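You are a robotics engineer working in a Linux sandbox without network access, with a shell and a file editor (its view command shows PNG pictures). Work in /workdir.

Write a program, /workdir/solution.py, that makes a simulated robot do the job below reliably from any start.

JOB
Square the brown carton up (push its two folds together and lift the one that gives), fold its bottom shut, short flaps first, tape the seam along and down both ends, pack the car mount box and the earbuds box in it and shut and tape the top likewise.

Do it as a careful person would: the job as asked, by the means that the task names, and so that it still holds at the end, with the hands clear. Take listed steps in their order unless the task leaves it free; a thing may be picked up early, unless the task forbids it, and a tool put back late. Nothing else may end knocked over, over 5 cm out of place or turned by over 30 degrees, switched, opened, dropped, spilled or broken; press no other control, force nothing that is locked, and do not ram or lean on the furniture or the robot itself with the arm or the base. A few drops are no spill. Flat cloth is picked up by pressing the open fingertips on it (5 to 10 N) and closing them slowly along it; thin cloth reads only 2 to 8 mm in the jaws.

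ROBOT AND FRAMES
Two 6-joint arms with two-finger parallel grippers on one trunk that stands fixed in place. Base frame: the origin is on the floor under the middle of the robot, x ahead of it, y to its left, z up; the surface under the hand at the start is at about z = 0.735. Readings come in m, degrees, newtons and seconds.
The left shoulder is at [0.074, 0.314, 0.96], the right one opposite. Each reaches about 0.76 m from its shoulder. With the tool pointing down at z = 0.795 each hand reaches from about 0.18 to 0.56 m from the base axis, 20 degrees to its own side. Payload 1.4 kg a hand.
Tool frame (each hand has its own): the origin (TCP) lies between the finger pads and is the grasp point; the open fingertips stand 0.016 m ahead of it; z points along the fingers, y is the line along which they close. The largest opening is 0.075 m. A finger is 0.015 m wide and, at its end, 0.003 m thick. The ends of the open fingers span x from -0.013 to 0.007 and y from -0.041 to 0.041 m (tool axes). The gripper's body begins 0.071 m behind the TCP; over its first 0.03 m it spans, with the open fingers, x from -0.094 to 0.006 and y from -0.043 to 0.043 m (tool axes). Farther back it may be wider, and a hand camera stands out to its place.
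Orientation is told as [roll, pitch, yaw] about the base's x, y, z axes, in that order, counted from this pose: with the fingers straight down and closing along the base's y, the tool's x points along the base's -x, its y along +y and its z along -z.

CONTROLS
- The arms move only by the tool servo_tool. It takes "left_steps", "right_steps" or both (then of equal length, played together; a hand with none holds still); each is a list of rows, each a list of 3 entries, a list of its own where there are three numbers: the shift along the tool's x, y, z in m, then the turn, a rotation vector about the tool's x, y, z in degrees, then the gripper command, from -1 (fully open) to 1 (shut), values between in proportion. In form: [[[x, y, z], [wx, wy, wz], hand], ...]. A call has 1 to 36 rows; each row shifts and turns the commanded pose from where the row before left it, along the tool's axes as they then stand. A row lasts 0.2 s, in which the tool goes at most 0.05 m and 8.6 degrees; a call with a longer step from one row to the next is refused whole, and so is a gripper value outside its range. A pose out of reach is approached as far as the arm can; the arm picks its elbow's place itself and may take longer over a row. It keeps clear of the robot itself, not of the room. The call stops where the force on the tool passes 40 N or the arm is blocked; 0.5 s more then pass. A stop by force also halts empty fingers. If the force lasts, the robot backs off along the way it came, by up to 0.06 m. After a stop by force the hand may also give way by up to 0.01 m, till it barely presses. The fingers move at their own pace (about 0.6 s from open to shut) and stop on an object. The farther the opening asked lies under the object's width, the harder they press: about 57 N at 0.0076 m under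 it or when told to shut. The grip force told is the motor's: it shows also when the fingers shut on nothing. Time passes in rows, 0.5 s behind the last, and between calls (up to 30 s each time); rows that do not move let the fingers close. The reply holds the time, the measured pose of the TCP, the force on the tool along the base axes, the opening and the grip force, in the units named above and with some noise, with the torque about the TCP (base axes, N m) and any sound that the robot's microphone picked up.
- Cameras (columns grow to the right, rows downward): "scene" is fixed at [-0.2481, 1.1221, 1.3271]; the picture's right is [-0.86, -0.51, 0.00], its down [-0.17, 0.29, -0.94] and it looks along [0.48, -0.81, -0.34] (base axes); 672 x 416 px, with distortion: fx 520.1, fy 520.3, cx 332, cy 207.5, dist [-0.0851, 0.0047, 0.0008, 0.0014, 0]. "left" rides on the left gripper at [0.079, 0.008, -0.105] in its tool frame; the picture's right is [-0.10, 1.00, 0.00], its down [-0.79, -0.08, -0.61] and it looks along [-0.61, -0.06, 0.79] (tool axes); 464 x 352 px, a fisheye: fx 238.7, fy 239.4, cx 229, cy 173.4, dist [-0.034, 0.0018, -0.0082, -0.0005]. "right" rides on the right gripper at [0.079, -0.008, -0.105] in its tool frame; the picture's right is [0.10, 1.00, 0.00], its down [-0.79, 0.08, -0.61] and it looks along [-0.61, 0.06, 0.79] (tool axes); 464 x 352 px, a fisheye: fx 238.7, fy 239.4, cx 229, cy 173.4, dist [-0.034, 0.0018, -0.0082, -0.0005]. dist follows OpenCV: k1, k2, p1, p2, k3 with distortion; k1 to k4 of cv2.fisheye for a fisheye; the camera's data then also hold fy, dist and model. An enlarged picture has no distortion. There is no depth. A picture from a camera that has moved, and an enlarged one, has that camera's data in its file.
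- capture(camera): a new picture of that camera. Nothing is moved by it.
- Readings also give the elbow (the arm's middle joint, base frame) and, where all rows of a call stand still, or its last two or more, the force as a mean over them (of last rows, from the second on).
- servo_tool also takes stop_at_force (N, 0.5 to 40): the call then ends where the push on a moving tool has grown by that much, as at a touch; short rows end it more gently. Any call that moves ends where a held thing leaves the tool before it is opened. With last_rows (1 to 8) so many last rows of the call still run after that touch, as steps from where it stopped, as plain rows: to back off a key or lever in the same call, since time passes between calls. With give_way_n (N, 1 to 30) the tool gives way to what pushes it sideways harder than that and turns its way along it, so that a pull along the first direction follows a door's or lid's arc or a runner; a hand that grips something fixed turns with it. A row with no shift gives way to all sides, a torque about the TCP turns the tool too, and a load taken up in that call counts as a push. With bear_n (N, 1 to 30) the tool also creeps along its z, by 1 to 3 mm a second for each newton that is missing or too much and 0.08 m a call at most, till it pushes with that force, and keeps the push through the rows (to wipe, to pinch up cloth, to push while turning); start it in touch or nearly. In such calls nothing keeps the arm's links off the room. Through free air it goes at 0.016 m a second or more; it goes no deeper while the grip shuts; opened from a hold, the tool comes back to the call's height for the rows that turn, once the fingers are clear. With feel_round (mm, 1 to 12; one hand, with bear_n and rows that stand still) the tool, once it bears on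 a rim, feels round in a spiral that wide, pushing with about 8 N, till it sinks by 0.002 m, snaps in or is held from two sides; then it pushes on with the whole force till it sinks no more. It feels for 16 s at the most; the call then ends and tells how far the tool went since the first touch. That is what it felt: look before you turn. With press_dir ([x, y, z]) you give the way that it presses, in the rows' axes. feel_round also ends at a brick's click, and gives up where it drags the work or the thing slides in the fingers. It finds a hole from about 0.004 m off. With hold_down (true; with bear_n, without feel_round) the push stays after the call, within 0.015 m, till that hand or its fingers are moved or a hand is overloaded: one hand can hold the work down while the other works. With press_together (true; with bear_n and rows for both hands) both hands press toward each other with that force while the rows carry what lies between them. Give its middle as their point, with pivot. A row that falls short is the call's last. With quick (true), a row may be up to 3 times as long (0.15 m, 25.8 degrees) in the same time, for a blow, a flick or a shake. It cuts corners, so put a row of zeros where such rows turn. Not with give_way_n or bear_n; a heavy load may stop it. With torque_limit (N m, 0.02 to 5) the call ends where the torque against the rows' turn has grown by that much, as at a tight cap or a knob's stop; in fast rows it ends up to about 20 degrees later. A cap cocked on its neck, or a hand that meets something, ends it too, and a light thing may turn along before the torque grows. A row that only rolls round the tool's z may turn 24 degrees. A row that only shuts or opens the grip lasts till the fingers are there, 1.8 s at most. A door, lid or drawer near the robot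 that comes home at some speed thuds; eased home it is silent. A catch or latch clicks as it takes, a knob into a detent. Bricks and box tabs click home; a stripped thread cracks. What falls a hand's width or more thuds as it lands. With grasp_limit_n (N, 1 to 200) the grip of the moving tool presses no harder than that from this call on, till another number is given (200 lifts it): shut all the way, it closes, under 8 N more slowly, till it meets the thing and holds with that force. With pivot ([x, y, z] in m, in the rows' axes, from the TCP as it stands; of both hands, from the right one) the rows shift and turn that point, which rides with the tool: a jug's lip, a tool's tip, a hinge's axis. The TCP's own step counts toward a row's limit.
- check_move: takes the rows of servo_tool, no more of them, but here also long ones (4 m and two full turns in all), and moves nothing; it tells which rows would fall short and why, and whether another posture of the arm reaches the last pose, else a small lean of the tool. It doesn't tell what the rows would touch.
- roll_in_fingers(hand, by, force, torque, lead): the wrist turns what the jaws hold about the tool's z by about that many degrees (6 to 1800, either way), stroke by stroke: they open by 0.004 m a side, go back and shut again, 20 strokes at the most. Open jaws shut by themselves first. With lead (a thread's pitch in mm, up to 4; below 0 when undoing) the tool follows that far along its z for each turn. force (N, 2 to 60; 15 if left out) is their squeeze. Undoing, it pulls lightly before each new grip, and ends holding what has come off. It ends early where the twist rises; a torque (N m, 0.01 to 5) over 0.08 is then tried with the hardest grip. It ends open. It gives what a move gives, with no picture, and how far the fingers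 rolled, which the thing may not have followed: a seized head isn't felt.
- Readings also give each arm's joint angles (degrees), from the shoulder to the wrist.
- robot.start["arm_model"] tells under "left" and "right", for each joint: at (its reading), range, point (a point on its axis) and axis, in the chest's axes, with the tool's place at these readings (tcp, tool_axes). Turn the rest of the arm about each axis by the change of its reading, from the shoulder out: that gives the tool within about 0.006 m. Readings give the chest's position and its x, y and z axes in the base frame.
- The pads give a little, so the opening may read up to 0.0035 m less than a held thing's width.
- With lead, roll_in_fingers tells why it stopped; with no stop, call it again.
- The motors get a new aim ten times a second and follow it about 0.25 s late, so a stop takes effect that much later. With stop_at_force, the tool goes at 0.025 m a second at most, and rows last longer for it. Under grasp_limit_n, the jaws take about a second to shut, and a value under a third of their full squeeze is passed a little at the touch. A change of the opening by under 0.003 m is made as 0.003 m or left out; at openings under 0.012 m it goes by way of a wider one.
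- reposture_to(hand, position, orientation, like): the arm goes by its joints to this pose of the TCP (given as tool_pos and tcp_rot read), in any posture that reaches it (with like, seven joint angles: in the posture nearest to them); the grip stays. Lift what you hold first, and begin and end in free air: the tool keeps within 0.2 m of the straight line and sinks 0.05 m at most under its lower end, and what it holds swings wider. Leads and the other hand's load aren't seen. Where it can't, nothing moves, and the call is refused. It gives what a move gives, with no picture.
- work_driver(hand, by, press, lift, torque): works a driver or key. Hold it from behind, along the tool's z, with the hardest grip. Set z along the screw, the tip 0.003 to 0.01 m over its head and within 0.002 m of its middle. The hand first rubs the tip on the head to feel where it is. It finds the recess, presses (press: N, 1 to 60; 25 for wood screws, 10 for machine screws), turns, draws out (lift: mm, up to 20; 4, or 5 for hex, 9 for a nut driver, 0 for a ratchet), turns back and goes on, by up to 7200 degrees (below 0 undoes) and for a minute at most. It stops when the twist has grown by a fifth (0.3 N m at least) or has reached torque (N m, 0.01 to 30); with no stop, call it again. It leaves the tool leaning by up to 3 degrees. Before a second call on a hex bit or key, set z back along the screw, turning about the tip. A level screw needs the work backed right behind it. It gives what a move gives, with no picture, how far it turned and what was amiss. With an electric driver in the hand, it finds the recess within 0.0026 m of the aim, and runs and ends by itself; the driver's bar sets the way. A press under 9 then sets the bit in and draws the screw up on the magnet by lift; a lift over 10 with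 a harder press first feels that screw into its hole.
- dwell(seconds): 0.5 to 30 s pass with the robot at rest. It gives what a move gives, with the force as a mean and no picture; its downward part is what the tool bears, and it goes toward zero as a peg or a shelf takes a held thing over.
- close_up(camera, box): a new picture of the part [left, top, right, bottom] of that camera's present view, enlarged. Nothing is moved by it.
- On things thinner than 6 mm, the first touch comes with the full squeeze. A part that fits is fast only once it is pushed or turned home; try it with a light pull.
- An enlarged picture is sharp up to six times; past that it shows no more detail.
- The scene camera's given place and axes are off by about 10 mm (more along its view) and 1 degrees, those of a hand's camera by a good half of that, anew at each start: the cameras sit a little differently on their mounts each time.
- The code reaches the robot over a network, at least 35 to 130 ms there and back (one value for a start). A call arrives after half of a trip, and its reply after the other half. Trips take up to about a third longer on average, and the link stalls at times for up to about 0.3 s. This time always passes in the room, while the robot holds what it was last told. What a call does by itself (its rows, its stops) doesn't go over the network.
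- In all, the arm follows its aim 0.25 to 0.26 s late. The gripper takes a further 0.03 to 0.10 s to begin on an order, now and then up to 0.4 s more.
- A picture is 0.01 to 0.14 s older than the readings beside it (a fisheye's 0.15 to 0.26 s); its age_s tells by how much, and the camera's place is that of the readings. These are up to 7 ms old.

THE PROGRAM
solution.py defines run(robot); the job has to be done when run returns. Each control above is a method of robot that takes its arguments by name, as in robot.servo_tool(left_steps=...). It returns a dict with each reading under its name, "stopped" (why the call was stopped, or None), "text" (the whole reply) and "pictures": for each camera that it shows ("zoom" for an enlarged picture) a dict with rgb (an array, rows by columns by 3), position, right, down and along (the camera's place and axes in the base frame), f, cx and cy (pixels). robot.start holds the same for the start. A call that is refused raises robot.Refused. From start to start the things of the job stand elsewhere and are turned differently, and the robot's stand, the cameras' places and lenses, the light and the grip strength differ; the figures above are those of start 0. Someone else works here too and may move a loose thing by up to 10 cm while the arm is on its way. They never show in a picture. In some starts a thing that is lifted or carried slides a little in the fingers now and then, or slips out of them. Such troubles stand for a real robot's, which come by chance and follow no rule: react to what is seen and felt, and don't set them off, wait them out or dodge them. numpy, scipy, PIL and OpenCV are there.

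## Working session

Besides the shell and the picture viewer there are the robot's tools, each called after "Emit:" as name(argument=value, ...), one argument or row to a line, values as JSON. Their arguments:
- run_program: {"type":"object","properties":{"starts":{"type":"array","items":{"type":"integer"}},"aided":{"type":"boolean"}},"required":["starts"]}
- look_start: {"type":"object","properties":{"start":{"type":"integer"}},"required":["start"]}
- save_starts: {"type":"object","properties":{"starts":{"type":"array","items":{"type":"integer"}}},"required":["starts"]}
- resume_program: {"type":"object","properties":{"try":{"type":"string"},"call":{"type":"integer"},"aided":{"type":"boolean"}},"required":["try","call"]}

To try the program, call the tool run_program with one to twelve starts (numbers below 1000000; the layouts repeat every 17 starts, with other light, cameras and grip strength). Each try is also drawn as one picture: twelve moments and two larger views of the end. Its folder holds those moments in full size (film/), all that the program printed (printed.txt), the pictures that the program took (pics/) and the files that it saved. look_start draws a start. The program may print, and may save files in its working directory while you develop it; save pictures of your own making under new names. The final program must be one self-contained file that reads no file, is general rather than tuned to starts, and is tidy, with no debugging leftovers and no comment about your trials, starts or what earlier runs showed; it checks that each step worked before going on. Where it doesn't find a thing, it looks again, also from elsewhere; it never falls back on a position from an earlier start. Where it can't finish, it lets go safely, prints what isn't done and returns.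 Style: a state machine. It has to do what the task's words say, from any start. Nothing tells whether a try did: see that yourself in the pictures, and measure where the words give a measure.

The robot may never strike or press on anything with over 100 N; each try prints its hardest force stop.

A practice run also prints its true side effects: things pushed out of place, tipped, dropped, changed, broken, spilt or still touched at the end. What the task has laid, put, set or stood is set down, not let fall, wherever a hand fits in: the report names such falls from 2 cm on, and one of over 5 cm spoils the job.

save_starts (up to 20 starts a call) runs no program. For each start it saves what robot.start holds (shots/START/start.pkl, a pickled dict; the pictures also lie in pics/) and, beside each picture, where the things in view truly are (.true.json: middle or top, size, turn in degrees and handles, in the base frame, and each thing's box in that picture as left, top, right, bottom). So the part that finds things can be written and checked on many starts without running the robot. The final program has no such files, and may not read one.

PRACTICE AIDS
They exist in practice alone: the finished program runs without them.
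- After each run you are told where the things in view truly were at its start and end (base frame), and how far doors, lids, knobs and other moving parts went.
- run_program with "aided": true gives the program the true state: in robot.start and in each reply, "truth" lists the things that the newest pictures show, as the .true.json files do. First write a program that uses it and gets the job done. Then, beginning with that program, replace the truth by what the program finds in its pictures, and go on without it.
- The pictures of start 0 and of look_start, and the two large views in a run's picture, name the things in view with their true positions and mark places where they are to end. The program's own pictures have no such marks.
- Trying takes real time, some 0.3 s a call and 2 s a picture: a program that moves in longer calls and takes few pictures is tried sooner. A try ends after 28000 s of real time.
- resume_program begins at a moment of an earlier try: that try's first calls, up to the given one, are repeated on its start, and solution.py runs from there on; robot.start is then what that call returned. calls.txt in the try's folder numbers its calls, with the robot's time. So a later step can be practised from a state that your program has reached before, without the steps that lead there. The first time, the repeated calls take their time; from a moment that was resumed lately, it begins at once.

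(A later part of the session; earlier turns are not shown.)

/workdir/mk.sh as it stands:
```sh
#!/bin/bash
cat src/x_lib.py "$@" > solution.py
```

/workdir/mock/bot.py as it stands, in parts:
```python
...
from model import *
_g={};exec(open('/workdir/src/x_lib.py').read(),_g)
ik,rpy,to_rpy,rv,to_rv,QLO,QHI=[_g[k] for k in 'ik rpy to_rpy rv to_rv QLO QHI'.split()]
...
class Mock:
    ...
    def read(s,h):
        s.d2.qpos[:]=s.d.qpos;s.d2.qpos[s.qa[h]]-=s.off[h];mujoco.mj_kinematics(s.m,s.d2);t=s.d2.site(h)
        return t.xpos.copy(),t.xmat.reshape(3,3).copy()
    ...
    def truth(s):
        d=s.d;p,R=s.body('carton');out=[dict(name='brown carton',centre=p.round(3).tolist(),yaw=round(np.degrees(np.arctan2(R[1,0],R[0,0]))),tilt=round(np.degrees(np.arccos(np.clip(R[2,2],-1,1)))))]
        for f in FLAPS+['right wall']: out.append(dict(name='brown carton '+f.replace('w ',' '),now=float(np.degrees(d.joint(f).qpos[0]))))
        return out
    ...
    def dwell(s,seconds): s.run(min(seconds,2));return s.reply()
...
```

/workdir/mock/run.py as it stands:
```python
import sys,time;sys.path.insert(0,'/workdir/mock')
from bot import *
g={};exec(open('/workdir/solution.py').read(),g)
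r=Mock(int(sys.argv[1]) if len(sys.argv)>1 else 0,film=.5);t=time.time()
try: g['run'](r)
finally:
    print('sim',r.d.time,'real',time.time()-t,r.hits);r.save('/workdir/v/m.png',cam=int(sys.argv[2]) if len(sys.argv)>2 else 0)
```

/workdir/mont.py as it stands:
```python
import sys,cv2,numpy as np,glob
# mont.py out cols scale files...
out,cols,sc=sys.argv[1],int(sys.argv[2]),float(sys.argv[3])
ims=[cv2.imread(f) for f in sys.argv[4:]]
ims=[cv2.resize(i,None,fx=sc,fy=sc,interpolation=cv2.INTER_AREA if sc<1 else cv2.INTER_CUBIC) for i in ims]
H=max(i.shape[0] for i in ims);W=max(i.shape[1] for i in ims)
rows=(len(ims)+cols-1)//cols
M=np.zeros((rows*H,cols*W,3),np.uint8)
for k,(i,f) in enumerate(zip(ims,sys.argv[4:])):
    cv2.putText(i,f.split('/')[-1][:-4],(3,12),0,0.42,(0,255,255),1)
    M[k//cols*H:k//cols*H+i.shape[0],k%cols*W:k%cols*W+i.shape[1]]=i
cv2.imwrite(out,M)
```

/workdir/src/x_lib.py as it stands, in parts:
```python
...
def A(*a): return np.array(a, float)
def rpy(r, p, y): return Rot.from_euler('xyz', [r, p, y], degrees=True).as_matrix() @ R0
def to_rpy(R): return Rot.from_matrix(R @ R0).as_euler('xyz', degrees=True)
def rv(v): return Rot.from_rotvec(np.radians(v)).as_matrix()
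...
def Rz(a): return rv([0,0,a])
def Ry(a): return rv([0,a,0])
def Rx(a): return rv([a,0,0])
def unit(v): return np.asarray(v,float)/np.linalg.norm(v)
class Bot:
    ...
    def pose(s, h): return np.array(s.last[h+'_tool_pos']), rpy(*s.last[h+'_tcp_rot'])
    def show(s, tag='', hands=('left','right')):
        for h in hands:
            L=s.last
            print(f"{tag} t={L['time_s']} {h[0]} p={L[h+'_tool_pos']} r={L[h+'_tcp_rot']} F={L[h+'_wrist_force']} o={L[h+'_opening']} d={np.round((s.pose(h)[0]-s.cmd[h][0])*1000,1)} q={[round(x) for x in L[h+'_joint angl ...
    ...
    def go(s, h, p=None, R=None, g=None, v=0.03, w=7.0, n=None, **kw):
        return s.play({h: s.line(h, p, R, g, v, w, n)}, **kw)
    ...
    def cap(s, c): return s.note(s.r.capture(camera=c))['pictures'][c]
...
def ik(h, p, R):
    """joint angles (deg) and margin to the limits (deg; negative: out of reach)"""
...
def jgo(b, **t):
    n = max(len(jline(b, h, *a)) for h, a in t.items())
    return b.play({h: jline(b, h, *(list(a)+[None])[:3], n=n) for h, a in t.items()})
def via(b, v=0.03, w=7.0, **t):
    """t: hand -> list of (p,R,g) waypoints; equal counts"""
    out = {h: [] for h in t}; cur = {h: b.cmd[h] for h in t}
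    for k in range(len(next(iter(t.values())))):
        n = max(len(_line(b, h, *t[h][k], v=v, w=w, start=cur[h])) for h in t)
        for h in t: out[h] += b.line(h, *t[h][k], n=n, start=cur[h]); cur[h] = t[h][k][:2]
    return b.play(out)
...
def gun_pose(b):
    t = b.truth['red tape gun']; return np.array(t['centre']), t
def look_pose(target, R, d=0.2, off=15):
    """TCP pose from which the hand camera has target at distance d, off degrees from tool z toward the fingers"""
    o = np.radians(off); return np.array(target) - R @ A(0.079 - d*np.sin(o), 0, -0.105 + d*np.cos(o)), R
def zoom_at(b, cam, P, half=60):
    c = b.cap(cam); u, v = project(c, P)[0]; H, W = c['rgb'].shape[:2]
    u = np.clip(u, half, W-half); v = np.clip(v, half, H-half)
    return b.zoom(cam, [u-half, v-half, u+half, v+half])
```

View /workdir/v/a.png

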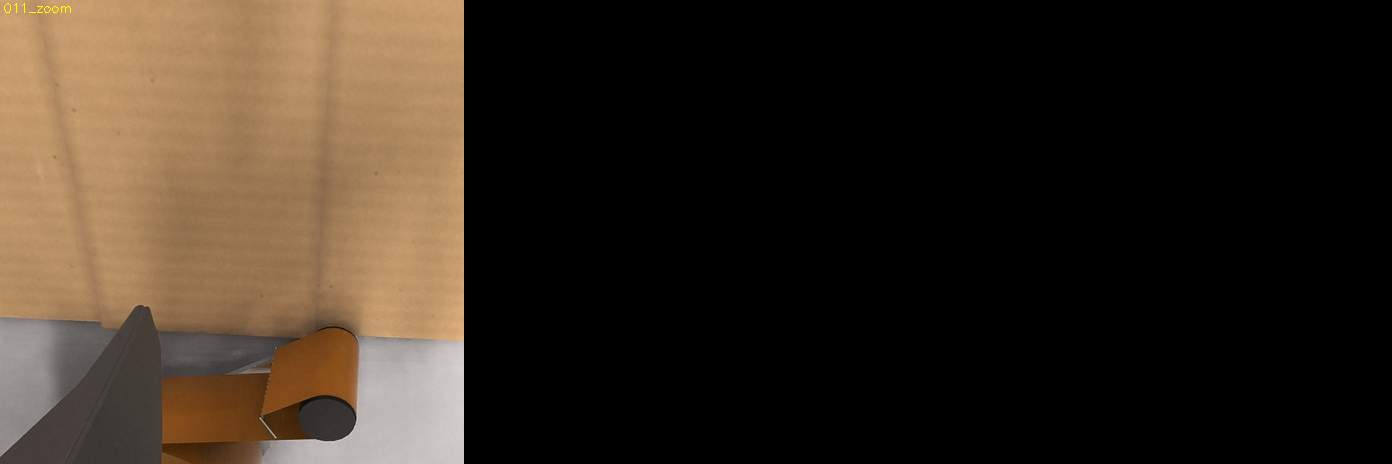

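```bash
cd /workdir; python3 - <<'E'
s=open('/workdir/src/x_lib.py').read()
s=s.replace("return np.array(t['centre']), t","return np.array(t['handles'][0]), t")
open('/workdir/src/x_lib.py','w').write(s)
exec(s)
nose=A(.42,.06,.85)
for RL,d in ((rpy(0,0,-90),.15),(rpy(0,25,-90),.15),(rpy(0,-25,0),.17),(rpy(-60,0,-30),.17)):
    P=look_pose(nose,RL,d,12); print(P[0],ik('left',*P))
print(ik('right',A(.42,-.13,.92),Ry(0)@Rz(90)@rpy(0,0,0)), ik('right',A(.42,-.13,.92),Rz(90)@Rx(-70)@rpy(0,0,0)))
E
cat > src/e6.py <<'E'
def run(robot):
    b = Bot(robot); c,t=gun_pose(b); print(t)
    Rg=Rz(t['yaw']); p=c+Rg@A(.03,0,0); R=rpy(0,0,t['yaw'])
    via(b,right=[(p+A(0,0,.09),R,-1)],left=[(A(.35,.3,.95),rpy(0,0,0),-1)])
    via(b,v=.015,right=[(p+A(0,0,-.006),R,-1)]); b.show('at',['right'])
    b.go('right',g=1,n=5); b.show('shut',['right']); print(b.last['right_finger_force'])
    via(b,v=.015,right=[(p+A(0,0,.10),R,1)]); b.show('up',['right']); b.cap('right'); print(gun_pose(b)[1])
    R=rpy(0,0,90); p=A(.40,-.14,.86)
    via(b,right=[(p,R,1)]); b.show('view',['right'])
    nose=b.pose('right')[0]+A(.02,.185,-.01)
    for RL,d in ((rpy(0,0,-90),.16),(rpy(0,25,-90),.16),(rpy(0,-25,0),.17)):
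        P=look_pose(nose,RL,d,12)
        jgo(b,left=(*P,-1)); zoom_at(b,'left',nose,75); print(gun_pose(b)[1])
    jgo(b,left=(A(.35,.3,.95),rpy(0,0,0),-1))
    jgo(b,right=(A(.45,-.15,.90),Rz(20)@Rx(82)@rpy(0,0,0),1)); b.show('side',['right'])
    p,R=b.pose('right'); nose=p+R@A(-.17,0,0)
    jgo(b,left=(*look_pose(nose,rpy(-40,-40,0),.25,12),-1)); zoom_at(b,'left',nose,75);  print(gun_pose(b)[1])
    print(robot.dwell(seconds=1)['text'])
E
./mk.sh src/e6.py; python3 mock/run.py 0 scene 2>&1 | tail -20
```

```text
[0.42   0.0122 0.8917] (array([ 42.6669,  55.8502,  42.491 ,  81.6588,  90.    , -47.3331]), np.float64(6.341215610556532))
[ 0.42   -0.001   0.8676] (array([ 48.7931,  78.7535,  13.7608, 106.8176, 106.1655, -38.4357]), np.float64(-48.835139886631694))
[0.4337 0.06   0.924 ] (array([ 34.9604,  27.5661,  83.3913,  48.1277, 104.0143,  32.3612]), np.float64(39.872305176616734))
[0.4843 0.0841 0.8806] (array([ 11.9524,  82.992 ,  13.7608, 111.4653,  34.5717, -33.0914]), np.float64(-52.02440416992983))
(array([ 30.7291,  33.9054,  74.1319,  71.9627,  90.    , -59.2709]), np.float64(16.03726104465413)) (array([ 46.4085,  13.804 , 144.3006, -40.2766, 132.8901, -70.2385]), np.float64(30.69935500316771))
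sim 0.3000000000000002 real 7.581710815429688e-05 {}
Traceback (most recent call last):
  File "/workdir/mock/run.py", line 5, in <module>
    try: g['run'](r)
         ~~~~~~~~^^^
  File "<string>", line 174, in run
  File "<string>", line 165, in gun_pose
KeyError: 'red tape gun'

During handling of the above exception, another exception occurred:

Traceback (most recent call last):
  File "/workdir/mock/run.py", line 7, in <module>
    print('sim',r.d.time,'real',time.time()-t,r.hits);r.save('/workdir/v/m.png',cam=int(sys.argv[2]) if len(sys.argv)>2 else 0)
                                                                                    ~~~^^^^^^^^^^^^^
ValueError: invalid literal for int() with base 10: 'scene'
```

```bash
cd /workdir; sed -i 's/,(rpy(0,25,-90),.16)//' src/e6.py; ./mk.sh src/e6.py; python3 - <<'E'
exec(open('/workdir/src/x_lib.py').read())
R=Rz(20)@Rx(82)@rpy(0,0,0); p=A(.45,-.15,.90); print(ik('right',p,R))
nose=p+R@A(-.17,0,0); print(nose)
P=look_pose(nose,rpy(-40,-40,0),.25,12); print(P[0],ik('left',*P))
E
```

```text
(array([  1.2098,  90.7768,  13.7608, 141.8897,  20.3656, -67.7531]), np.float64(-53.88971849851521))
[ 0.6097 -0.0919  0.9   ]
[ 0.5617 -0.0022  0.9993] (array([23.2931, 38.6037, 63.7719, 27.3397, 66.6914, 19.2591]), np.float64(38.01108910178366))
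```

```bash
cd /workdir; sed -i 's/A(.45,-.15,.90),Rz(20)@Rx(82)/A(.40,-.05,.90),Rz(-10)@Rx(80)/; s/rpy(-40,-40,0),.25/rpy(-45,-30,0),.25/' src/e6.py; ./mk.sh src/e6.py; python3 - <<'E'
exec(open('/workdir/src/x_lib.py').read())
R=Rz(-10)@Rx(80)@rpy(0,0,0); p=A(.40,-.05,.90); print(ik('right',p,R))
nose=p+R@A(-.17,0,0); print(nose)
P=look_pose(nose,rpy(-45,-30,0),.25,12); print(P[0],ik('left',*P))
E
```

```text
(array([ 12.8682,  34.5513, 128.999 , -49.1449,  24.8511,  67.6221]), np.float64(22.851101928623677))
[ 0.5674 -0.0795  0.9   ]
[0.5415 0.0191 0.999 ] (array([19.5094, 39.1071, 61.8963, 36.079 , 56.7402, 20.2353]), np.float64(36.135559750265905))
```

Emit:
run_program(
  starts=[0],
  aided=true,
)

```text
start 0: the program ran to its end; ended at 31 s after 18 calls; force stops 0; side effects: tape gun is still touched; picture: runs/014_start0/film.png
truly, at the start (base frame, m): brown carton middle [0.435, -0.01, 0.743], turned -90.0 degrees; car mount box middle [0.335, 0.272, 0.765], turned -138.0 degrees; brown carton inside top [0.39, -0.01, 0.819], turned -90.0 degrees; earbuds box middle [0.555, 0.281, 0.757], turned 176.0 degrees; red tape gun middle [0.479, -0.436, 0.77], turned 10.0 degrees; brown carton right bottom flap middle [0.35, -0.196, 0.745], turned to -0.0 degrees (shut 90.0, open 0.0); brown carton back bottom flap middle [0.346, -0.16, 0.752], turned to 0.0 degrees (shut 90.0, open 0.0); short pink lead middle [0.519, 0.688, 0.737]; brown carton back wall middle [0.435, -0.16, 0.752], turned to 178.0 degrees (shut 90.0, open 0.0); short blue lead middle [0.519, 0.773, 0.737]; narrow pink plug middle [0.602, 0.669, 0.739], turned -90.0 degrees; brown carton back top flap middle [0.524, -0.16, 0.752], turned to 0.0 degrees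 (shut 90.0, open 0.0); wide pink plug middle [0.601, 0.709, 0.739], turned -90.0 degrees; short white lead middle [0.519, 0.858, 0.737]; narrow blue plug middle [0.602, 0.754, 0.739], turned -90.0 degrees; wide blue plug middle [0.601, 0.794, 0.739], turned -90.0 degrees
truly, at the end (base frame, m): brown carton middle [0.435, -0.01, 0.743], turned -90.0 degrees; car mount box middle [0.335, 0.272, 0.765], turned -138.0 degrees; brown carton inside top [0.39, -0.01, 0.819], turned -90.0 degrees; earbuds box middle [0.555, 0.281, 0.757], turned 176.0 degrees; red tape gun middle [0.451, -0.051, 0.906], turned -8.0 degrees; brown carton front bottom flap middle [0.346, -0.01, 0.743], turned to 0.0 degrees (shut 90.0, open 0.0); brown carton left bottom flap middle [0.35, 0.025, 0.749], turned to 0.0 degrees (shut 90.0, open 0.0); brown carton left wall middle [0.435, 0.025, 0.749], turned to 2.0 degrees (shut 90.0, open 0.0); brown carton back bottom flap middle [0.346, -0.16, 0.752], turned to 0.5 degrees (shut 90.0, open 0.0); packing board middle [0.485, -0.085, 0.738], turned -90.0 degrees; brown carton back wall middle [0.435, -0.16, 0.752], turned to 178.0 degrees (shut 90.0, open 0.0); brown carton front top flap middle [0.523, -0.01, 0.743], turned to 0.0 degrees (shut 90.0, open 0.0); brown carton left top flap middle [0.52, 0.025, 0.749], turned to 0.0 degrees (shut 90.0, open 0.0); brown carton back top flap middle [0.524, -0.16, 0.752], turned to 0.0 degrees (shut 90.0, open 0.0); carton leaflet middle [0.836, -0.123, 0.868], turned -89.0 degrees
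truly, parts that move: brown carton right bottom flap turns from 90 (shut) to 0 (open) degrees: -0 at the start, -0.1 to -0 on the way, -0.1 at the end; brown carton back bottom flap turns from 90 (shut) to 0 (open) degrees: 0 at the start, 0 to 0.5 on the way, 0.5 at the end; brown carton back wall turns from 90 (shut) to 0 (open) degrees: 178 at the start, 178 to 178 on the way, 178 at the end; brown carton back top flap turns from 90 (shut) to 0 (open) degrees: 0 at the start, 0 to 0 on the way, 0 at the end; brown carton left bottom flap turns from 90 (shut) to 0 (open) degrees: 0 at the start, 0 to 0 on the way, 0 at the end; brown carton left wall turns from 90 (shut) to 0 (open) degrees: 2 at the start, 2 to 2 on the way, 2 at the end; brown carton front bottom flap turns from 90 (shut) to 0 (open) degrees: 0 at the start, 0 to 0 on the way, 0 at the end; brown carton left top flap turns from 90 (shut) to 0 (open) degrees: 0 at the start, 0 to 0 on the way, 0 at the end
{'name': 'red tape gun', 'centre': [0.479, -0.436, 0.77], 'size': [0.307, 0.125, 0.058], 'yaw': 10.0, 'tilt': 0, 'foot_top_z': [0.741, 0.799], 'handles': [[0.39, -0.47, 0.77]]}
at t=4.6 r p=[0.4218, -0.4697, 0.7712] r=[-0.7, -0.3, 9.3] F=[-0.3, -1.3, 1.9] o=0.0751 d=[ 2.3 -4.9  7.2] q=[-22, 48, 0, 86, 46, 90, -31] 
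shut t=6.7 r p=[0.4197, -0.4662, 0.7705] r=[0.3, -0.1, 9.7] F=[-0.2, -1.7, 3.0] o=0.0218 d=[ 0.2 -1.4  6.5] q=[-22, 48, 0, 86, 46, 90, -31] 
56.6
up t=8.9 r p=[0.4087, -0.4614, 0.8484] r=[1.9, 3.5, 9.8] F=[-0.7, 0.3, -5.4] o=0.0218 d=[-10.8   3.4 -21.6] q=[-21, 42, 0, 78, 64, 90, -31] 
{'name': 'red tape gun', 'centre': [0.467, -0.438, 0.842], 'size': [0.307, 0.125, 0.058], 'yaw': 11.0, 'tilt': 4, 'foot_top_z': [0.801, 0.882], 'handles': [[0.379, -0.472, 0.849]]}
view t=12.0 r p=[0.3921, -0.1477, 0.8538] r=[1.3, 1.4, 89.7] F=[-5.2, -3.5, -5.5] o=0.0218 d=[-7.9 -7.7 -6.2] q=[31, 32, 0, 93, 57, 90, -59] 
{'name': 'red tape gun', 'centre': [0.375, -0.074, 0.85], 'size': [0.307, 0.125, 0.058], 'yaw': 90.0, 'tilt': 5, 'foot_top_z': [0.805, 0.894], 'handles': [[0.392, -0.167, 0.858]]}
{'name': 'red tape gun', 'centre': [0.375, -0.074, 0.85], 'size': [0.307, 0.125, 0.058], 'yaw': 90.0, 'tilt': 5, 'foot_top_z': [0.805, 0.894], 'handles': [[0.393, -0.167, 0.858]]}
side t=26.4 r p=[0.3971, -0.0494, 0.8842] r=[76.5, 5.8, -12.0] F=[0.9, 0.1, -3.5] o=0.0218 d=[ -2.9   0.6 -15.8] q=[13, 35, 0, 129, -44, 27, 68] 
{'name': 'red tape gun', 'centre': [0.451, -0.051, 0.906], 'size': [0.307, 0.125, 0.058], 'yaw': -8.0, 'tilt': 78, 'foot_top_z': [0.834, 0.978], 'handles': [[0.358, -0.041, 0.892]]}
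time_s: 30.9
left_tool_pos: [0.5407, 0.1339, 0.9905]
left_tcp_rot: [-44.0, -29.9, 18.9]
left_wrist_force: [-3.7, 1.7, -1.1]
left_mean force: [-3.81, 0.65, -0.75]
left_torque: [0.1, 0.02, 0.02]
left_opening: 0.0751
left_finger_force: 0.1
left_joint angles: [8.6, 23.4, 0.0, 88.3, 22.6, 63.3, 26.6]
left_elbow: [0.183, 0.2811, 1.2019]
right_tool_pos: [0.3969, -0.0495, 0.8837]
right_tcp_rot: [76.5, 5.8, -12.0]
right_wrist_force: [0.6, 0.7, -2.1]
right_mean force: [0.52, 0.02, -3.04]
right_torque: [0.03, 0.42, -0.01]
right_opening: 0.0218
right_finger_force: 56.6
right_joint angles: [13.2, 35.3, 0.0, 129.2, -43.8, 27.2, 68.2]
right_elbow: [0.228, -0.2611, 1.1759]
chest position: [0.0, -0.0002, 0.9601]
chest axes: [[1.0, 0.0, -0.0001], [0.0, 1.0, 0.0], [0.0001, 0.0, 1.0]]
```

```bash
cd /workdir; python3 mont.py v/a.png 3 1 runs/014_start0/pics/*zoom.png; cut -c1-420 runs/014_start0/printed.txt | head -3
```

```text
{'name': 'red tape gun', 'centre': [0.479, -0.436, 0.77], 'size': [0.307, 0.125, 0.058], 'yaw': 10.0, 'tilt': 0, 'foot_top_z': [0.741, 0.799], 'handles': [[0.39, -0.47, 0.77]]}
at t=4.6 r p=[0.4218, -0.4697, 0.7712] r=[-0.7, -0.3, 9.3] F=[-0.3, -1.3, 1.9] o=0.0751 d=[ 2.3 -4.9  7.2] q=[-22, 48, 0, 86, 46, 90, -31] 
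shut t=6.7 r p=[0.4197, -0.4662, 0.7705] r=[0.3, -0.1, 9.7] F=[-0.2, -1.7, 3.0] o=0.0218 d=[ 0.2 -1.4  6.5] q=[-22, 48, 0, 86, 46, 90, -31] 
```

View /workdir/v/a.png

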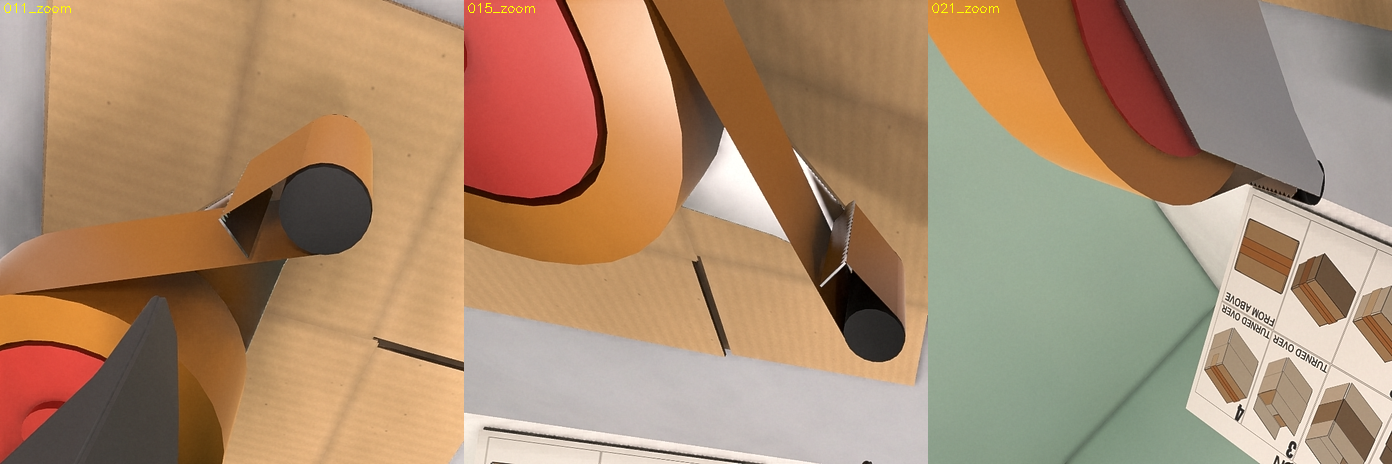

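```bash
cd /workdir; cat >> src/x_lib.py <<'E'
ROLLER = A(.2235,-.034,0)
def gun_frame(t, psi, tilt=0):
    t = unit(t); d = A(0,0,-1); ca, sa = np.cos(np.radians(psi)), np.sin(np.radians(psi))
    X = d*ca - t*sa; Y = -t*ca - d*sa
    return rv(t*tilt) @ np.stack([X, Y, np.cross(X, Y)], 1)
def gun_tcp(P, G, gx=.03, T=np.diag([-1.,1,-1])): return np.array(P) + G @ (A(gx,0,0) - ROLLER), G @ T
E
python3 - <<'E'
exec(open('/workdir/src/x_lib.py').read())
for tilt in (-5,5):
  for x,z,psi in ((.54,.80,40),(.54,.765,40),(.42,.765,40),(.42,.80,40),(.42,.765,0),(.42,.765,-35)):
    p=gun_tcp(A(x,-.134,z),gun_frame(A(-1,0,0),psi,tilt)); print(tilt,p[0],to_rpy(p[1]),ik('right',*p))
E
```

```text
-5 [ 0.4417 -0.1488  0.9694] [97.7508 49.7409  5.9299] (array([  -1.6143,   71.4759,   82.1859,  188.4897,    5.2535, -112.081 ]), np.float64(-100.4897394485032))
-5 [ 0.4417 -0.1488  0.9344] [97.7508 49.7409  5.9299] (array([  -1.6143,   77.9283,   78.0236,  186.1996,    5.2535, -112.081 ]), np.float64(-98.19960688667032))
-5 [ 0.3217 -0.1488  0.9344] [97.7508 49.7409  5.9299] (array([  -2.2818,   66.7035,  113.6811,  155.1459,    5.4949, -105.4309]), np.float64(-67.14593736388287))
-5 [ 0.3217 -0.1488  0.9694] [97.7508 49.7409  5.9299] (array([  -2.2818,   59.2099,  117.4811,  158.8395,    5.4949, -105.4309]), np.float64(-70.83954655778109))
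-5 [ 0.454  -0.1509  0.9578] [-180.   85.   90.] (array([ -1.8458,  73.4537,  84.744 , 181.5911,   5.329 , -69.7082]), np.float64(-93.59105491468148))
-5 [ 0.5588 -0.1461  0.9035] [-98.6726  54.6898 172.9048] (array([ -1.0452,  97.725 ,  40.8144, 209.6827,   5.1078, -43.1765]), np.float64(-121.68272091483212))
5 [ 0.4417 -0.1192  0.9694] [82.2492 49.7409 -5.9299] (array([  1.7073,  37.8624, 101.8305,  21.5016,   5.2827,  68.88  ]), np.float64(3.282739127674148))
5 [ 0.4417 -0.1192  0.9344] [82.2492 49.7409 -5.9299] (array([  1.7073,  42.6421, 103.1229,  15.4296,   5.2827,  68.88  ]), np.float64(3.282739127674148))
5 [ 0.3217 -0.1192  0.9344] [82.2492 49.7409 -5.9299] (array([  2.4131,  24.7786, 138.6274,  -9.1055,   5.5505,  75.8049]), np.float64(3.550529239569812))
5 [ 0.3217 -0.1192  0.9694] [82.2492 49.7409 -5.9299] (array([  2.4131,  17.2403, 137.1889,  -0.1286,   5.5505,  75.8049]), np.float64(3.550529239569812))
5 [ 0.454  -0.1171  0.9578] [  0.  85. -90.] (array([  1.9425,  37.8667, 108.5713,  12.3842,   5.3632, 111.2627]), np.float64(3.3631660829767895))
5 [ 0.5588 -0.1219  0.9035] [ -81.3274   54.6898 -172.9048] (array([  1.1257,  59.5007,  77.8968,  29.946 ,   5.1249, 137.7057]), np.float64(-19.70573024169593))
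```

```bash
cd /workdir; cat > src/e7.py <<'E'
def run(robot):
    b = Bot(robot); b.grip['right']=1
    def G(x,z,psi): return (*gun_tcp(A(x,-.158,z),gun_frame(A(-1,0,0),psi,6)),1)
    def look(tag,x,z):
        b.show(tag,['right']); print('   ',b.last['right_torque'], b.last['text'][b.last['text'].find('sound'):][:100] if 'sound' in b.last['text'] else '')
        P=look_pose(A(x,-.158,z),rpy(-60,-20,0),.27,14)
        jgo(b,left=(*P,-1)); zoom_at(b,'left',A(x,-.158,z),70); print('   ',b.truth['brown carton']['centre'],[k for k in b.truth if 'tape' in k])
    jgo(b,left=(A(.45,.2,.95),rpy(-45,-20,0),-1))
    jgo(b,right=G(.53,.84,40))
    via(b,v=.01,right=[G(.53,.755,40)]); look('down',.52,.77)
    via(b,v=.01,right=[G(.43,.755,40)]); look('drawn',.48,.77)
    via(b,v=.01,right=[G(.40,.81,40)]); look('lifted',.46,.78)
    via(b,v=.01,right=[G(.38,.755,40),G(.38,.755,0)]); look('psi0',.42,.78)
    via(b,v=.01,right=[G(.38,.755,-32)]); look('psi-32',.42,.78)
    via(b,v=.01,right=[G(.36,.80,-32)]); look('away',.42,.78)
E
./mk.sh src/e7.py; python3 - <<'E'
exec(open('/workdir/src/x_lib.py').read())
for x,z,psi in ((.53,.84,40),(.53,.755,40),(.43,.765,40),(.38,.755,0),(.38,.755,-32),(.36,.80,-32)):
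    p=gun_tcp(A(x,-.158,z),gun_frame(A(-1,0,0),psi,6)); print(p[0],ik('right',*p))
    P=look_pose(A(x,-.158,z),rpy(-60,-20,0),.27,14); print('   L',P[0],ik('left',*P))
E
```

```text
[ 0.4317 -0.1402  1.0092] (array([-1.3082, 38.5831, 88.7921, 64.8803,  6.1405, 37.676 ]), np.float64(4.140455747687895))
   L [ 0.516  -0.0221  0.9184] (array([20.79  , 46.0092, 76.0679, 13.0807, 41.5016, 30.2216]), np.float64(39.50155463752198))
[ 0.4317 -0.1402  0.9242] (array([-1.3082, 48.2791, 93.502 , 50.4744,  6.1405, 37.676 ]), np.float64(4.140455747687895))
   L [ 0.516  -0.0221  0.8334] (array([20.79  , 54.6795, 81.0477, -0.5694, 41.5016, 30.2216]), np.float64(39.50155463752198))
[ 0.3317 -0.1402  0.9342] (array([ -1.7441,  32.0753, 122.1755,  41.8993,   6.2475,  33.7585]), np.float64(4.247471505388177))
   L [ 0.416  -0.0221  0.8434] (array([ 25.7609,  37.6098, 112.8098, -18.8841,  45.1193,  35.1959]), np.float64(43.11934557639372))
[ 0.414  -0.1378  0.9474] (array([ -1.2561,  38.7193, 108.1799,  44.8818,   6.1296,  78.1531]), np.float64(4.129600633376057))
   L [ 0.366  -0.0221  0.8334] (array([ 29.1718,  33.174 , 125.8774, -29.6242,  47.7145,  38.2527]), np.float64(45.714506457428094))
[ 0.5114 -0.1427  0.9003] (array([ -1.6084,  57.8237,  82.0147,  55.114 ,   6.2111, 106.9633]), np.float64(4.21108972206946))
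   L [ 0.366  -0.0221  0.8334] (array([ 29.1718,  33.174 , 125.8774, -29.6242,  47.7145,  38.2527]), np.float64(45.714506457428094))
[ 0.4914 -0.1427  0.9453] (array([ -1.6872,  48.3887,  88.6774,  58.5833,   6.2319, 106.262 ]), np.float64(4.231881924902964))
   L [ 0.346  -0.0221  0.8784] (array([ 30.7774,  22.3105, 129.1359, -22.9179,  48.9628,  39.6046]), np.float64(45.864070607047125))
```

Emit:
resume_program(
  try="014_start0",
  call=18,
  aided=true,
)

```text
start 0: the program ran to its end; ended at 59 s after 26 calls; force stops 0; side effects: tape gun is still touched; picture: runs/015_start0/film.png
truly, at the start (base frame, m): brown carton middle [0.435, -0.01, 0.743], turned -90.0 degrees; car mount box middle [0.335, 0.272, 0.765], turned -138.0 degrees; brown carton inside top [0.39, -0.01, 0.819], turned -90.0 degrees; earbuds box middle [0.555, 0.281, 0.757], turned 176.0 degrees; red tape gun middle [0.479, -0.436, 0.77], turned 10.0 degrees; brown carton right bottom flap middle [0.35, -0.196, 0.745], turned to -0.0 degrees (shut 90.0, open 0.0); brown carton back bottom flap middle [0.346, -0.16, 0.752], turned to 0.0 degrees (shut 90.0, open 0.0); short pink lead middle [0.519, 0.688, 0.737]; brown carton back wall middle [0.435, -0.16, 0.752], turned to 178.0 degrees (shut 90.0, open 0.0); short blue lead middle [0.519, 0.773, 0.737]; narrow pink plug middle [0.602, 0.669, 0.739], turned -90.0 degrees; brown carton back top flap middle [0.524, -0.16, 0.752], turned to 0.0 degrees (shut 90.0, open 0.0); wide pink plug middle [0.601, 0.709, 0.739], turned -90.0 degrees; short white lead middle [0.519, 0.858, 0.737]; narrow blue plug middle [0.602, 0.754, 0.739], turned -90.0 degrees; wide blue plug middle [0.601, 0.794, 0.739],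 turned -90.0 degrees
truly, at the end (base frame, m): brown carton middle [0.434, -0.01, 0.743], turned -90.0 degrees; car mount box middle [0.335, 0.272, 0.765], turned -138.0 degrees; brown carton inside top [0.39, -0.01, 0.819], turned -90.0 degrees; earbuds box middle [0.555, 0.281, 0.757], turned 176.0 degrees; red tape gun middle [0.459, -0.139, 0.878], turned -175.0 degrees; brown carton left wall middle [0.434, 0.025, 0.749], turned to 2.0 degrees (shut 90.0, open 0.0); brown carton left bottom flap middle [0.349, 0.025, 0.749], turned to 0.0 degrees (shut 90.0, open 0.0); brown carton front bottom flap middle [0.346, -0.01, 0.743], turned to 0.0 degrees (shut 90.0, open 0.0); packing board middle [0.485, -0.085, 0.738], turned -90.0 degrees; brown carton left top flap middle [0.519, 0.025, 0.749], turned to 0.0 degrees (shut 90.0, open 0.0); brown carton front top flap middle [0.523, -0.01, 0.743], turned to 0.0 degrees (shut 90.0, open 0.0); brown carton back wall middle [0.435, -0.16, 0.752], turned to 178.0 degrees (shut 90.0, open 0.0); brown carton back bottom flap middle [0.346, -0.16, 0.752], turned to 0.4 degrees (shut 90.0, open 0.0); brown carton back top flap middle [0.524, -0.16, 0.752], turned to 0.4 degrees (shut 90.0, open 0.0); carton leaflet middle [0.836, -0.123, 0.868], turned -89.0 degrees
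truly, parts that move: brown carton right bottom flap turns from 90 (shut) to 0 (open) degrees: -0 at the start, -0.1 to -0 on the way, 0 at the end; brown carton back bottom flap turns from 90 (shut) to 0 (open) degrees: 0 at the start, 0 to 0.5 on the way, 0.4 at the end; brown carton back wall turns from 90 (shut) to 0 (open) degrees: 178 at the start, 178 to 178 on the way, 178 at the end; brown carton back top flap turns from 90 (shut) to 0 (open) degrees: 0 at the start, 0 to 0.5 on the way, 0.4 at the end; brown carton left bottom flap turns from 90 (shut) to 0 (open) degrees: 0 at the start, 0 to 0 on the way, 0 at the end; brown carton left wall turns from 90 (shut) to 0 (open) degrees: 2 at the start, 2 to 2 on the way, 2 at the end; brown carton front bottom flap turns from 90 (shut) to 0 (open) degrees: 0 at the start, 0 to 0 on the way, 0 at the end; brown carton left top flap turns from 90 (shut) to 0 (open) degrees: 0 at the start, 0 to 0 on the way, 0 at the end
down t=36.9 r p=[0.425, -0.1419, 0.9319] r=[80.1, 44.8, -3.1] F=[-0.6, -0.3, -2.4] o=0.0218 d=[-6.7 -1.7  7.7] q=[-1, 55, 0, 80, 81, 9, 9] 
    [-0.08, 0.34, 0.06] 
    [0.435, -0.01, 0.743] ['red tape gun']
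drawn t=42.1 r p=[0.3325, -0.143, 0.9218] r=[83.8, 41.4, -1.7] F=[3.2, -1.7, -2.0] o=0.0218 d=[ 0.8 -2.8 -2.4] q=[-2, 43, 0, 111, 68, 6, 0] 
    [0.0, -0.18, 0.07] 
    [0.435, -0.01, 0.743] ['red tape gun']
lifted t=45.5 r p=[0.2931, -0.1464, 0.9688] r=[82.5, 45.4, -1.8] F=[2.5, -0.6, -5.5] o=0.0218 d=[ -8.6  -6.2 -10.4] q=[-3, 32, 0, 119, 79, 8, -4] 
    [0.0, 0.32, 0.02] 
    [0.435, -0.01, 0.743] ['red tape gun']
psi0 t=51.2 r p=[0.4187, -0.1434, 0.9768] r=[82.5, 80.7, -8.3] F=[-0.8, -0.2, 4.0] o=0.0218 d=[ 4.7 -5.6 29.4] q=[-2, 43, 0, 98, 71, 1, 49] 
    [-0.27, -0.2, 0.0] 
    [0.435, -0.01, 0.747] ['red tape gun']
psi-32 t=55.4 r p=[0.5209, -0.1427, 0.9358] r=[-87.9, 58.0, -178.8] F=[2.2, -0.7, 1.2] o=0.0218 d=[ 9.5  0.  35.5] q=[-1, 63, 0, 69, 82, 1, 88] 
    [0.03, 0.56, -0.04] 
    [0.434, -0.01, 0.747] ['red tape gun']
away t=58.2 r p=[0.4883, -0.1409, 0.9479] r=[-79.9, 61.6, -168.7] F=[3.3, -0.5, -5.2] o=0.0218 d=[-3.1  1.8  2.6] q=[-2, 57, 0, 76, 86, 6, 79] 
    [0.06, 0.09, -0.04] 
    [0.434, -0.01, 0.743] ['red tape gun']
```

```bash
cd /workdir; python3 mont.py v/a.png 3 1 runs/015_start0/pics/*zoom.png
```

```text
(no output)
```

View /workdir/v/a.png

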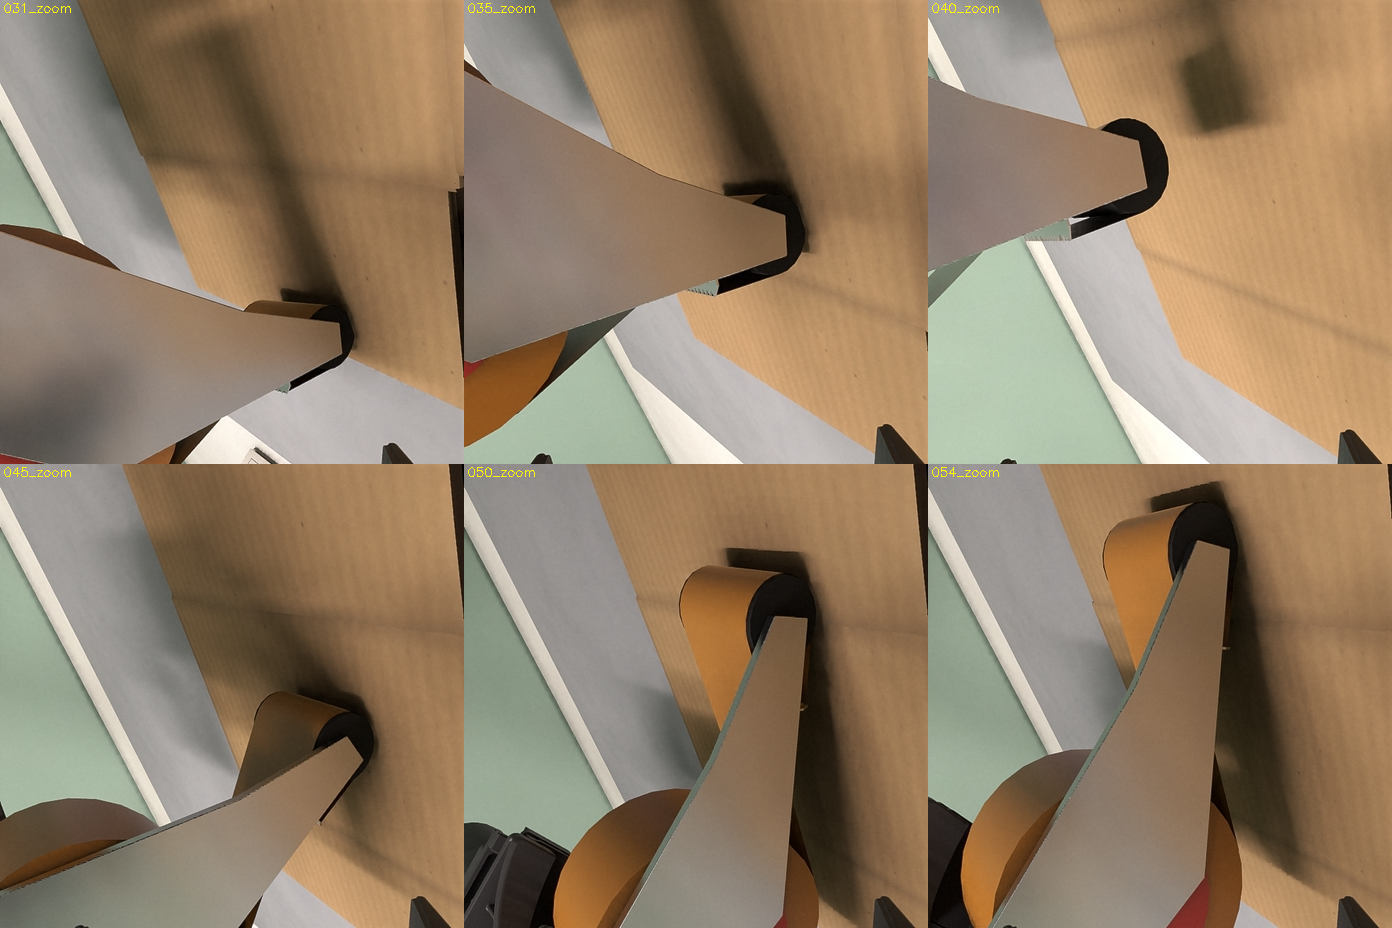

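```bash
cd /workdir
cat > src/e8.py <<'E'
T2=np.diag([1.,-1,-1])
def run(robot):
    b = Bot(robot); c,t=gun_pose(b)
    Rg=Rz(t['yaw']); p=c+Rg@A(.03,0,0); R=rpy(0,0,t['yaw'])
    via(b,right=[(p+A(0,0,.09),R,-1)],left=[(A(.40,.3,.95),rpy(-45,-20,0),-1)])
    via(b,v=.015,right=[(p+A(0,0,-.006),R,-1)])
    b.go('right',g=1,n=5)
    p2=A(.385,-.505,.77); R=rpy(0,-2,62)
    via(b,v=.02,right=[(p+A(0,0,.05),rpy(0,0,t['yaw']),1),(p2+A(0,0,.05),R,1),(p2+A(0,0,0),R,1)])
    b.go('right',g=-1,n=4); b.go('right',p2+A(0,0,.09)); b.cap('right'); c,t=gun_pose(b); print(t)
    Rg=Rz(t['yaw']); p=c+Rg@A(.03,0,0); R=rpy(0,0,t['yaw']-180)
    jgo(b,right=(p+A(0,0,.09),R,-1))
    via(b,v=.015,right=[(p+A(0,0,-.006),R,-1)]); b.show('at',['right'])
    b.go('right',g=1,n=5); b.show('shut',['right'])
    via(b,v=.02,right=[(p+A(0,0,.15),R,1)])
    def G(y,z,psi): return (*gun_tcp(A(.48,y,z),gun_frame(A(0,1,0),psi,0),T=T2),1)
    jgo(b,right=G(-.15,.85,25)); b.show('pose',['right'])
    jgo(b,right=G(-.04,.80,25)); b.show('pose',['right'])
    P=look_pose(A(.48,-.03,.77),rpy(-65,-10,0),.30,14)
    jgo(b,left=(*P,-1)); zoom_at(b,'left',A(.48,-.03,.78),70); print(gun_pose(b)[1])
E
./mk.sh src/e8.py; python3 - <<'E'
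exec(open('/workdir/src/x_lib.py').read())
T2=np.diag([1.,-1,-1])
for y,z,psi in ((-.15,.85,25),(-.04,.8,25),(-.04,.745,25),(.06,.745,25),(.06,.745,-35)):
    p=gun_tcp(A(.48,y,z),gun_frame(A(0,1,0),psi,0),T=T2); print(p[0],ik('right',*p))
P=look_pose(A(.48,-.03,.77),rpy(-65,-10,0),.30,14); print('   L',P[0],ik('left',*P))
print(ik('right',A(.385,-.505,.77),rpy(0,0,62)),ik('right',A(.385,-.505,.77),rpy(0,0,62-180)),ik('right',A(.385,-.505,.92),rpy(0,0,62-180)))
E
```

```text
[ 0.48   -0.099   1.0397] (array([ 40.8736,   7.2318, 130.8673, -48.099 , 130.8736, -25.    ]), np.float64(39.90098777382168))
[0.48   0.011  0.9897] (array([ 52.4102,  28.9946, 114.5169, -53.5115, 142.4102, -25.    ]), np.float64(34.48850342607778))
[0.48   0.011  0.9347] (array([ 52.4102,  37.6383, 116.5529, -64.1912, 142.4102, -25.    ]), np.float64(23.808789060997242))
[0.48   0.111  0.9347] (array([ 59.4336,  50.654 ,  90.3797, -51.0337, 149.4336, -25.    ]), np.float64(28.56643662634957))
[ 0.48   -0.0788  0.884 ] (array([ 37.6778,  39.058 , 140.8956, -89.9536, 127.6778,  35.    ]), np.float64(-1.9535890368319713))
   L [0.4727 0.1387 0.8486] (array([ 1.3718, 48.1554, 88.9246, 30.0539, 25.272 ,  3.1657]), np.float64(23.27201284783827))
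(array([-25.6727,  38.7048, 103.1787,  38.1165,  90.    , -87.6727]), np.float64(30.327334477010766)) (array([-38.7028,  39.8165, 101.1368,  39.0466,  90.    ,  79.2972]), np.float64(38.702840407187054)) (array([-38.7028,  27.0728,  84.6119,  68.3153,  90.    ,  79.2972]), np.float64(19.684679480126817))
```

Emit:
run_program(
  starts=[0],
  aided=true,
)

```text
start 0: the program ran to its end; ended at 35 s after 16 calls; force stops 0; side effects: tape gun is still touched; picture: runs/016_start0/film.png
truly, at the start (base frame, m): brown carton middle [0.435, -0.01, 0.743], turned -90.0 degrees; car mount box middle [0.335, 0.272, 0.765], turned -138.0 degrees; brown carton inside top [0.39, -0.01, 0.819], turned -90.0 degrees; earbuds box middle [0.555, 0.281, 0.757], turned 176.0 degrees; red tape gun middle [0.479, -0.436, 0.77], turned 10.0 degrees; brown carton right bottom flap middle [0.35, -0.196, 0.745], turned to -0.0 degrees (shut 90.0, open 0.0); brown carton back bottom flap middle [0.346, -0.16, 0.752], turned to 0.0 degrees (shut 90.0, open 0.0); short pink lead middle [0.519, 0.688, 0.737]; brown carton back wall middle [0.435, -0.16, 0.752], turned to 178.0 degrees (shut 90.0, open 0.0); short blue lead middle [0.519, 0.773, 0.737]; narrow pink plug middle [0.602, 0.669, 0.739], turned -90.0 degrees; brown carton back top flap middle [0.524, -0.16, 0.752], turned to 0.0 degrees (shut 90.0, open 0.0); wide pink plug middle [0.601, 0.709, 0.739], turned -90.0 degrees; short white lead middle [0.519, 0.858, 0.737]; narrow blue plug middle [0.602, 0.754, 0.739], turned -90.0 degrees; wide blue plug middle [0.601, 0.794, 0.739], turned -90.0 degrees
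truly, at the end (base frame, m): brown carton middle [0.435, -0.01, 0.743], turned -90.0 degrees; car mount box middle [0.335, 0.272, 0.765], turned -138.0 degrees; brown carton inside top [0.39, -0.01, 0.819], turned -90.0 degrees; earbuds box middle [0.555, 0.281, 0.757], turned 176.0 degrees; red tape gun middle [0.453, -0.036, 0.923], turned -101.0 degrees; brown carton left wall middle [0.435, 0.025, 0.749], turned to 2.0 degrees (shut 90.0, open 0.0); brown carton left top flap middle [0.52, 0.025, 0.749], turned to 0.0 degrees (shut 90.0, open 0.0); brown carton front top flap middle [0.523, -0.01, 0.743], turned to 0.0 degrees (shut 90.0, open 0.0); brown carton left bottom flap middle [0.35, 0.025, 0.749], turned to 0.0 degrees (shut 90.0, open 0.0); brown carton front bottom flap middle [0.346, -0.01, 0.743], turned to 0.0 degrees (shut 90.0, open 0.0); packing board middle [0.485, -0.085, 0.738], turned -90.0 degrees; brown carton back wall middle [0.435, -0.16, 0.752], turned to 178.0 degrees (shut 90.0, open 0.0); brown carton back top flap middle [0.524, -0.16, 0.752], turned to 0.0 degrees (shut 90.0, open 0.0); brown carton back bottom flap middle [0.346, -0.16, 0.752], turned to 0.0 degrees (shut 90.0, open 0.0); carton leaflet middle [0.836, -0.123, 0.868], turned -89.0 degrees
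truly, parts that move: brown carton right bottom flap turns from 90 (shut) to 0 (open) degrees: -0 at the start, -0 to -0 on the way, -0 at the end; brown carton back bottom flap turns from 90 (shut) to 0 (open) degrees: 0 at the start, 0 to 0 on the way, 0 at the end; brown carton back wall turns from 90 (shut) to 0 (open) degrees: 178 at the start, 178 to 178 on the way, 178 at the end; brown carton back top flap turns from 90 (shut) to 0 (open) degrees: 0 at the start, 0 to 0 on the way, 0 at the end; brown carton left wall turns from 90 (shut) to 0 (open) degrees: 2 at the start, 2 to 2 on the way, 2 at the end; brown carton left bottom flap turns from 90 (shut) to 0 (open) degrees: 0 at the start, 0 to 0 on the way, 0 at the end; brown carton left top flap turns from 90 (shut) to 0 (open) degrees: 0 at the start, 0 to 0 on the way, 0 at the end; brown carton front bottom flap turns from 90 (shut) to 0 (open) degrees: 0 at the start, 0 to 0 on the way, 0 at the end
{'name': 'red tape gun', 'centre': [0.397, -0.449, 0.77], 'size': [0.307, 0.125, 0.058], 'yaw': 62.0, 'tilt': 0, 'foot_top_z': [0.741, 0.799], 'handles': [[0.368, -0.54, 0.77]]}
at t=21.0 r p=[0.3837, -0.5144, 0.7703] r=[0.8, 0.4, -117.6] F=[-0.1, 0.4, 1.7] o=0.0751 d=[ 1.6 -0.9  6.3] q=[-40, 40, 0, 100, 39, 89, 78] 
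shut t=23.2 r p=[0.3832, -0.514, 0.7701] r=[0.6, 0.4, -117.9] F=[-1.3, 0.6, 5.1] o=0.0224 d=[ 1.1 -0.5  6.1] q=[-40, 40, 0, 100, 39, 90, 78] 
pose t=31.8 r p=[0.4802, -0.1, 1.0073] r=[-79.1, -62.7, 80.7] F=[2.1, 2.4, -3.1] o=0.0218 d=[  0.2  -1.  -32.4] q=[40, 9, 0, 131, -44, 130, -23] 
pose t=33.2 r p=[0.4755, 0.0091, 0.9663] r=[-82.5, -63.2, 83.8] F=[-3.0, -5.4, -1.8] o=0.0218 d=[ -4.5  -1.9 -23.4] q=[52, 30, 0, 116, -50, 142, -22] 
{'name': 'red tape gun', 'centre': [0.453, -0.036, 0.923], 'size': [0.307, 0.125, 0.058], 'yaw': -101.0, 'tilt': 86, 'foot_top_z': [0.756, 1.09], 'handles': [[0.46, 0.019, 1.0]]}
```

```bash
cd /workdir; python3 mont.py v/a.png 2 1 runs/016_start0/pics/*zoom.png runs/016_start0/film/11*
```

```text
(no output)
```

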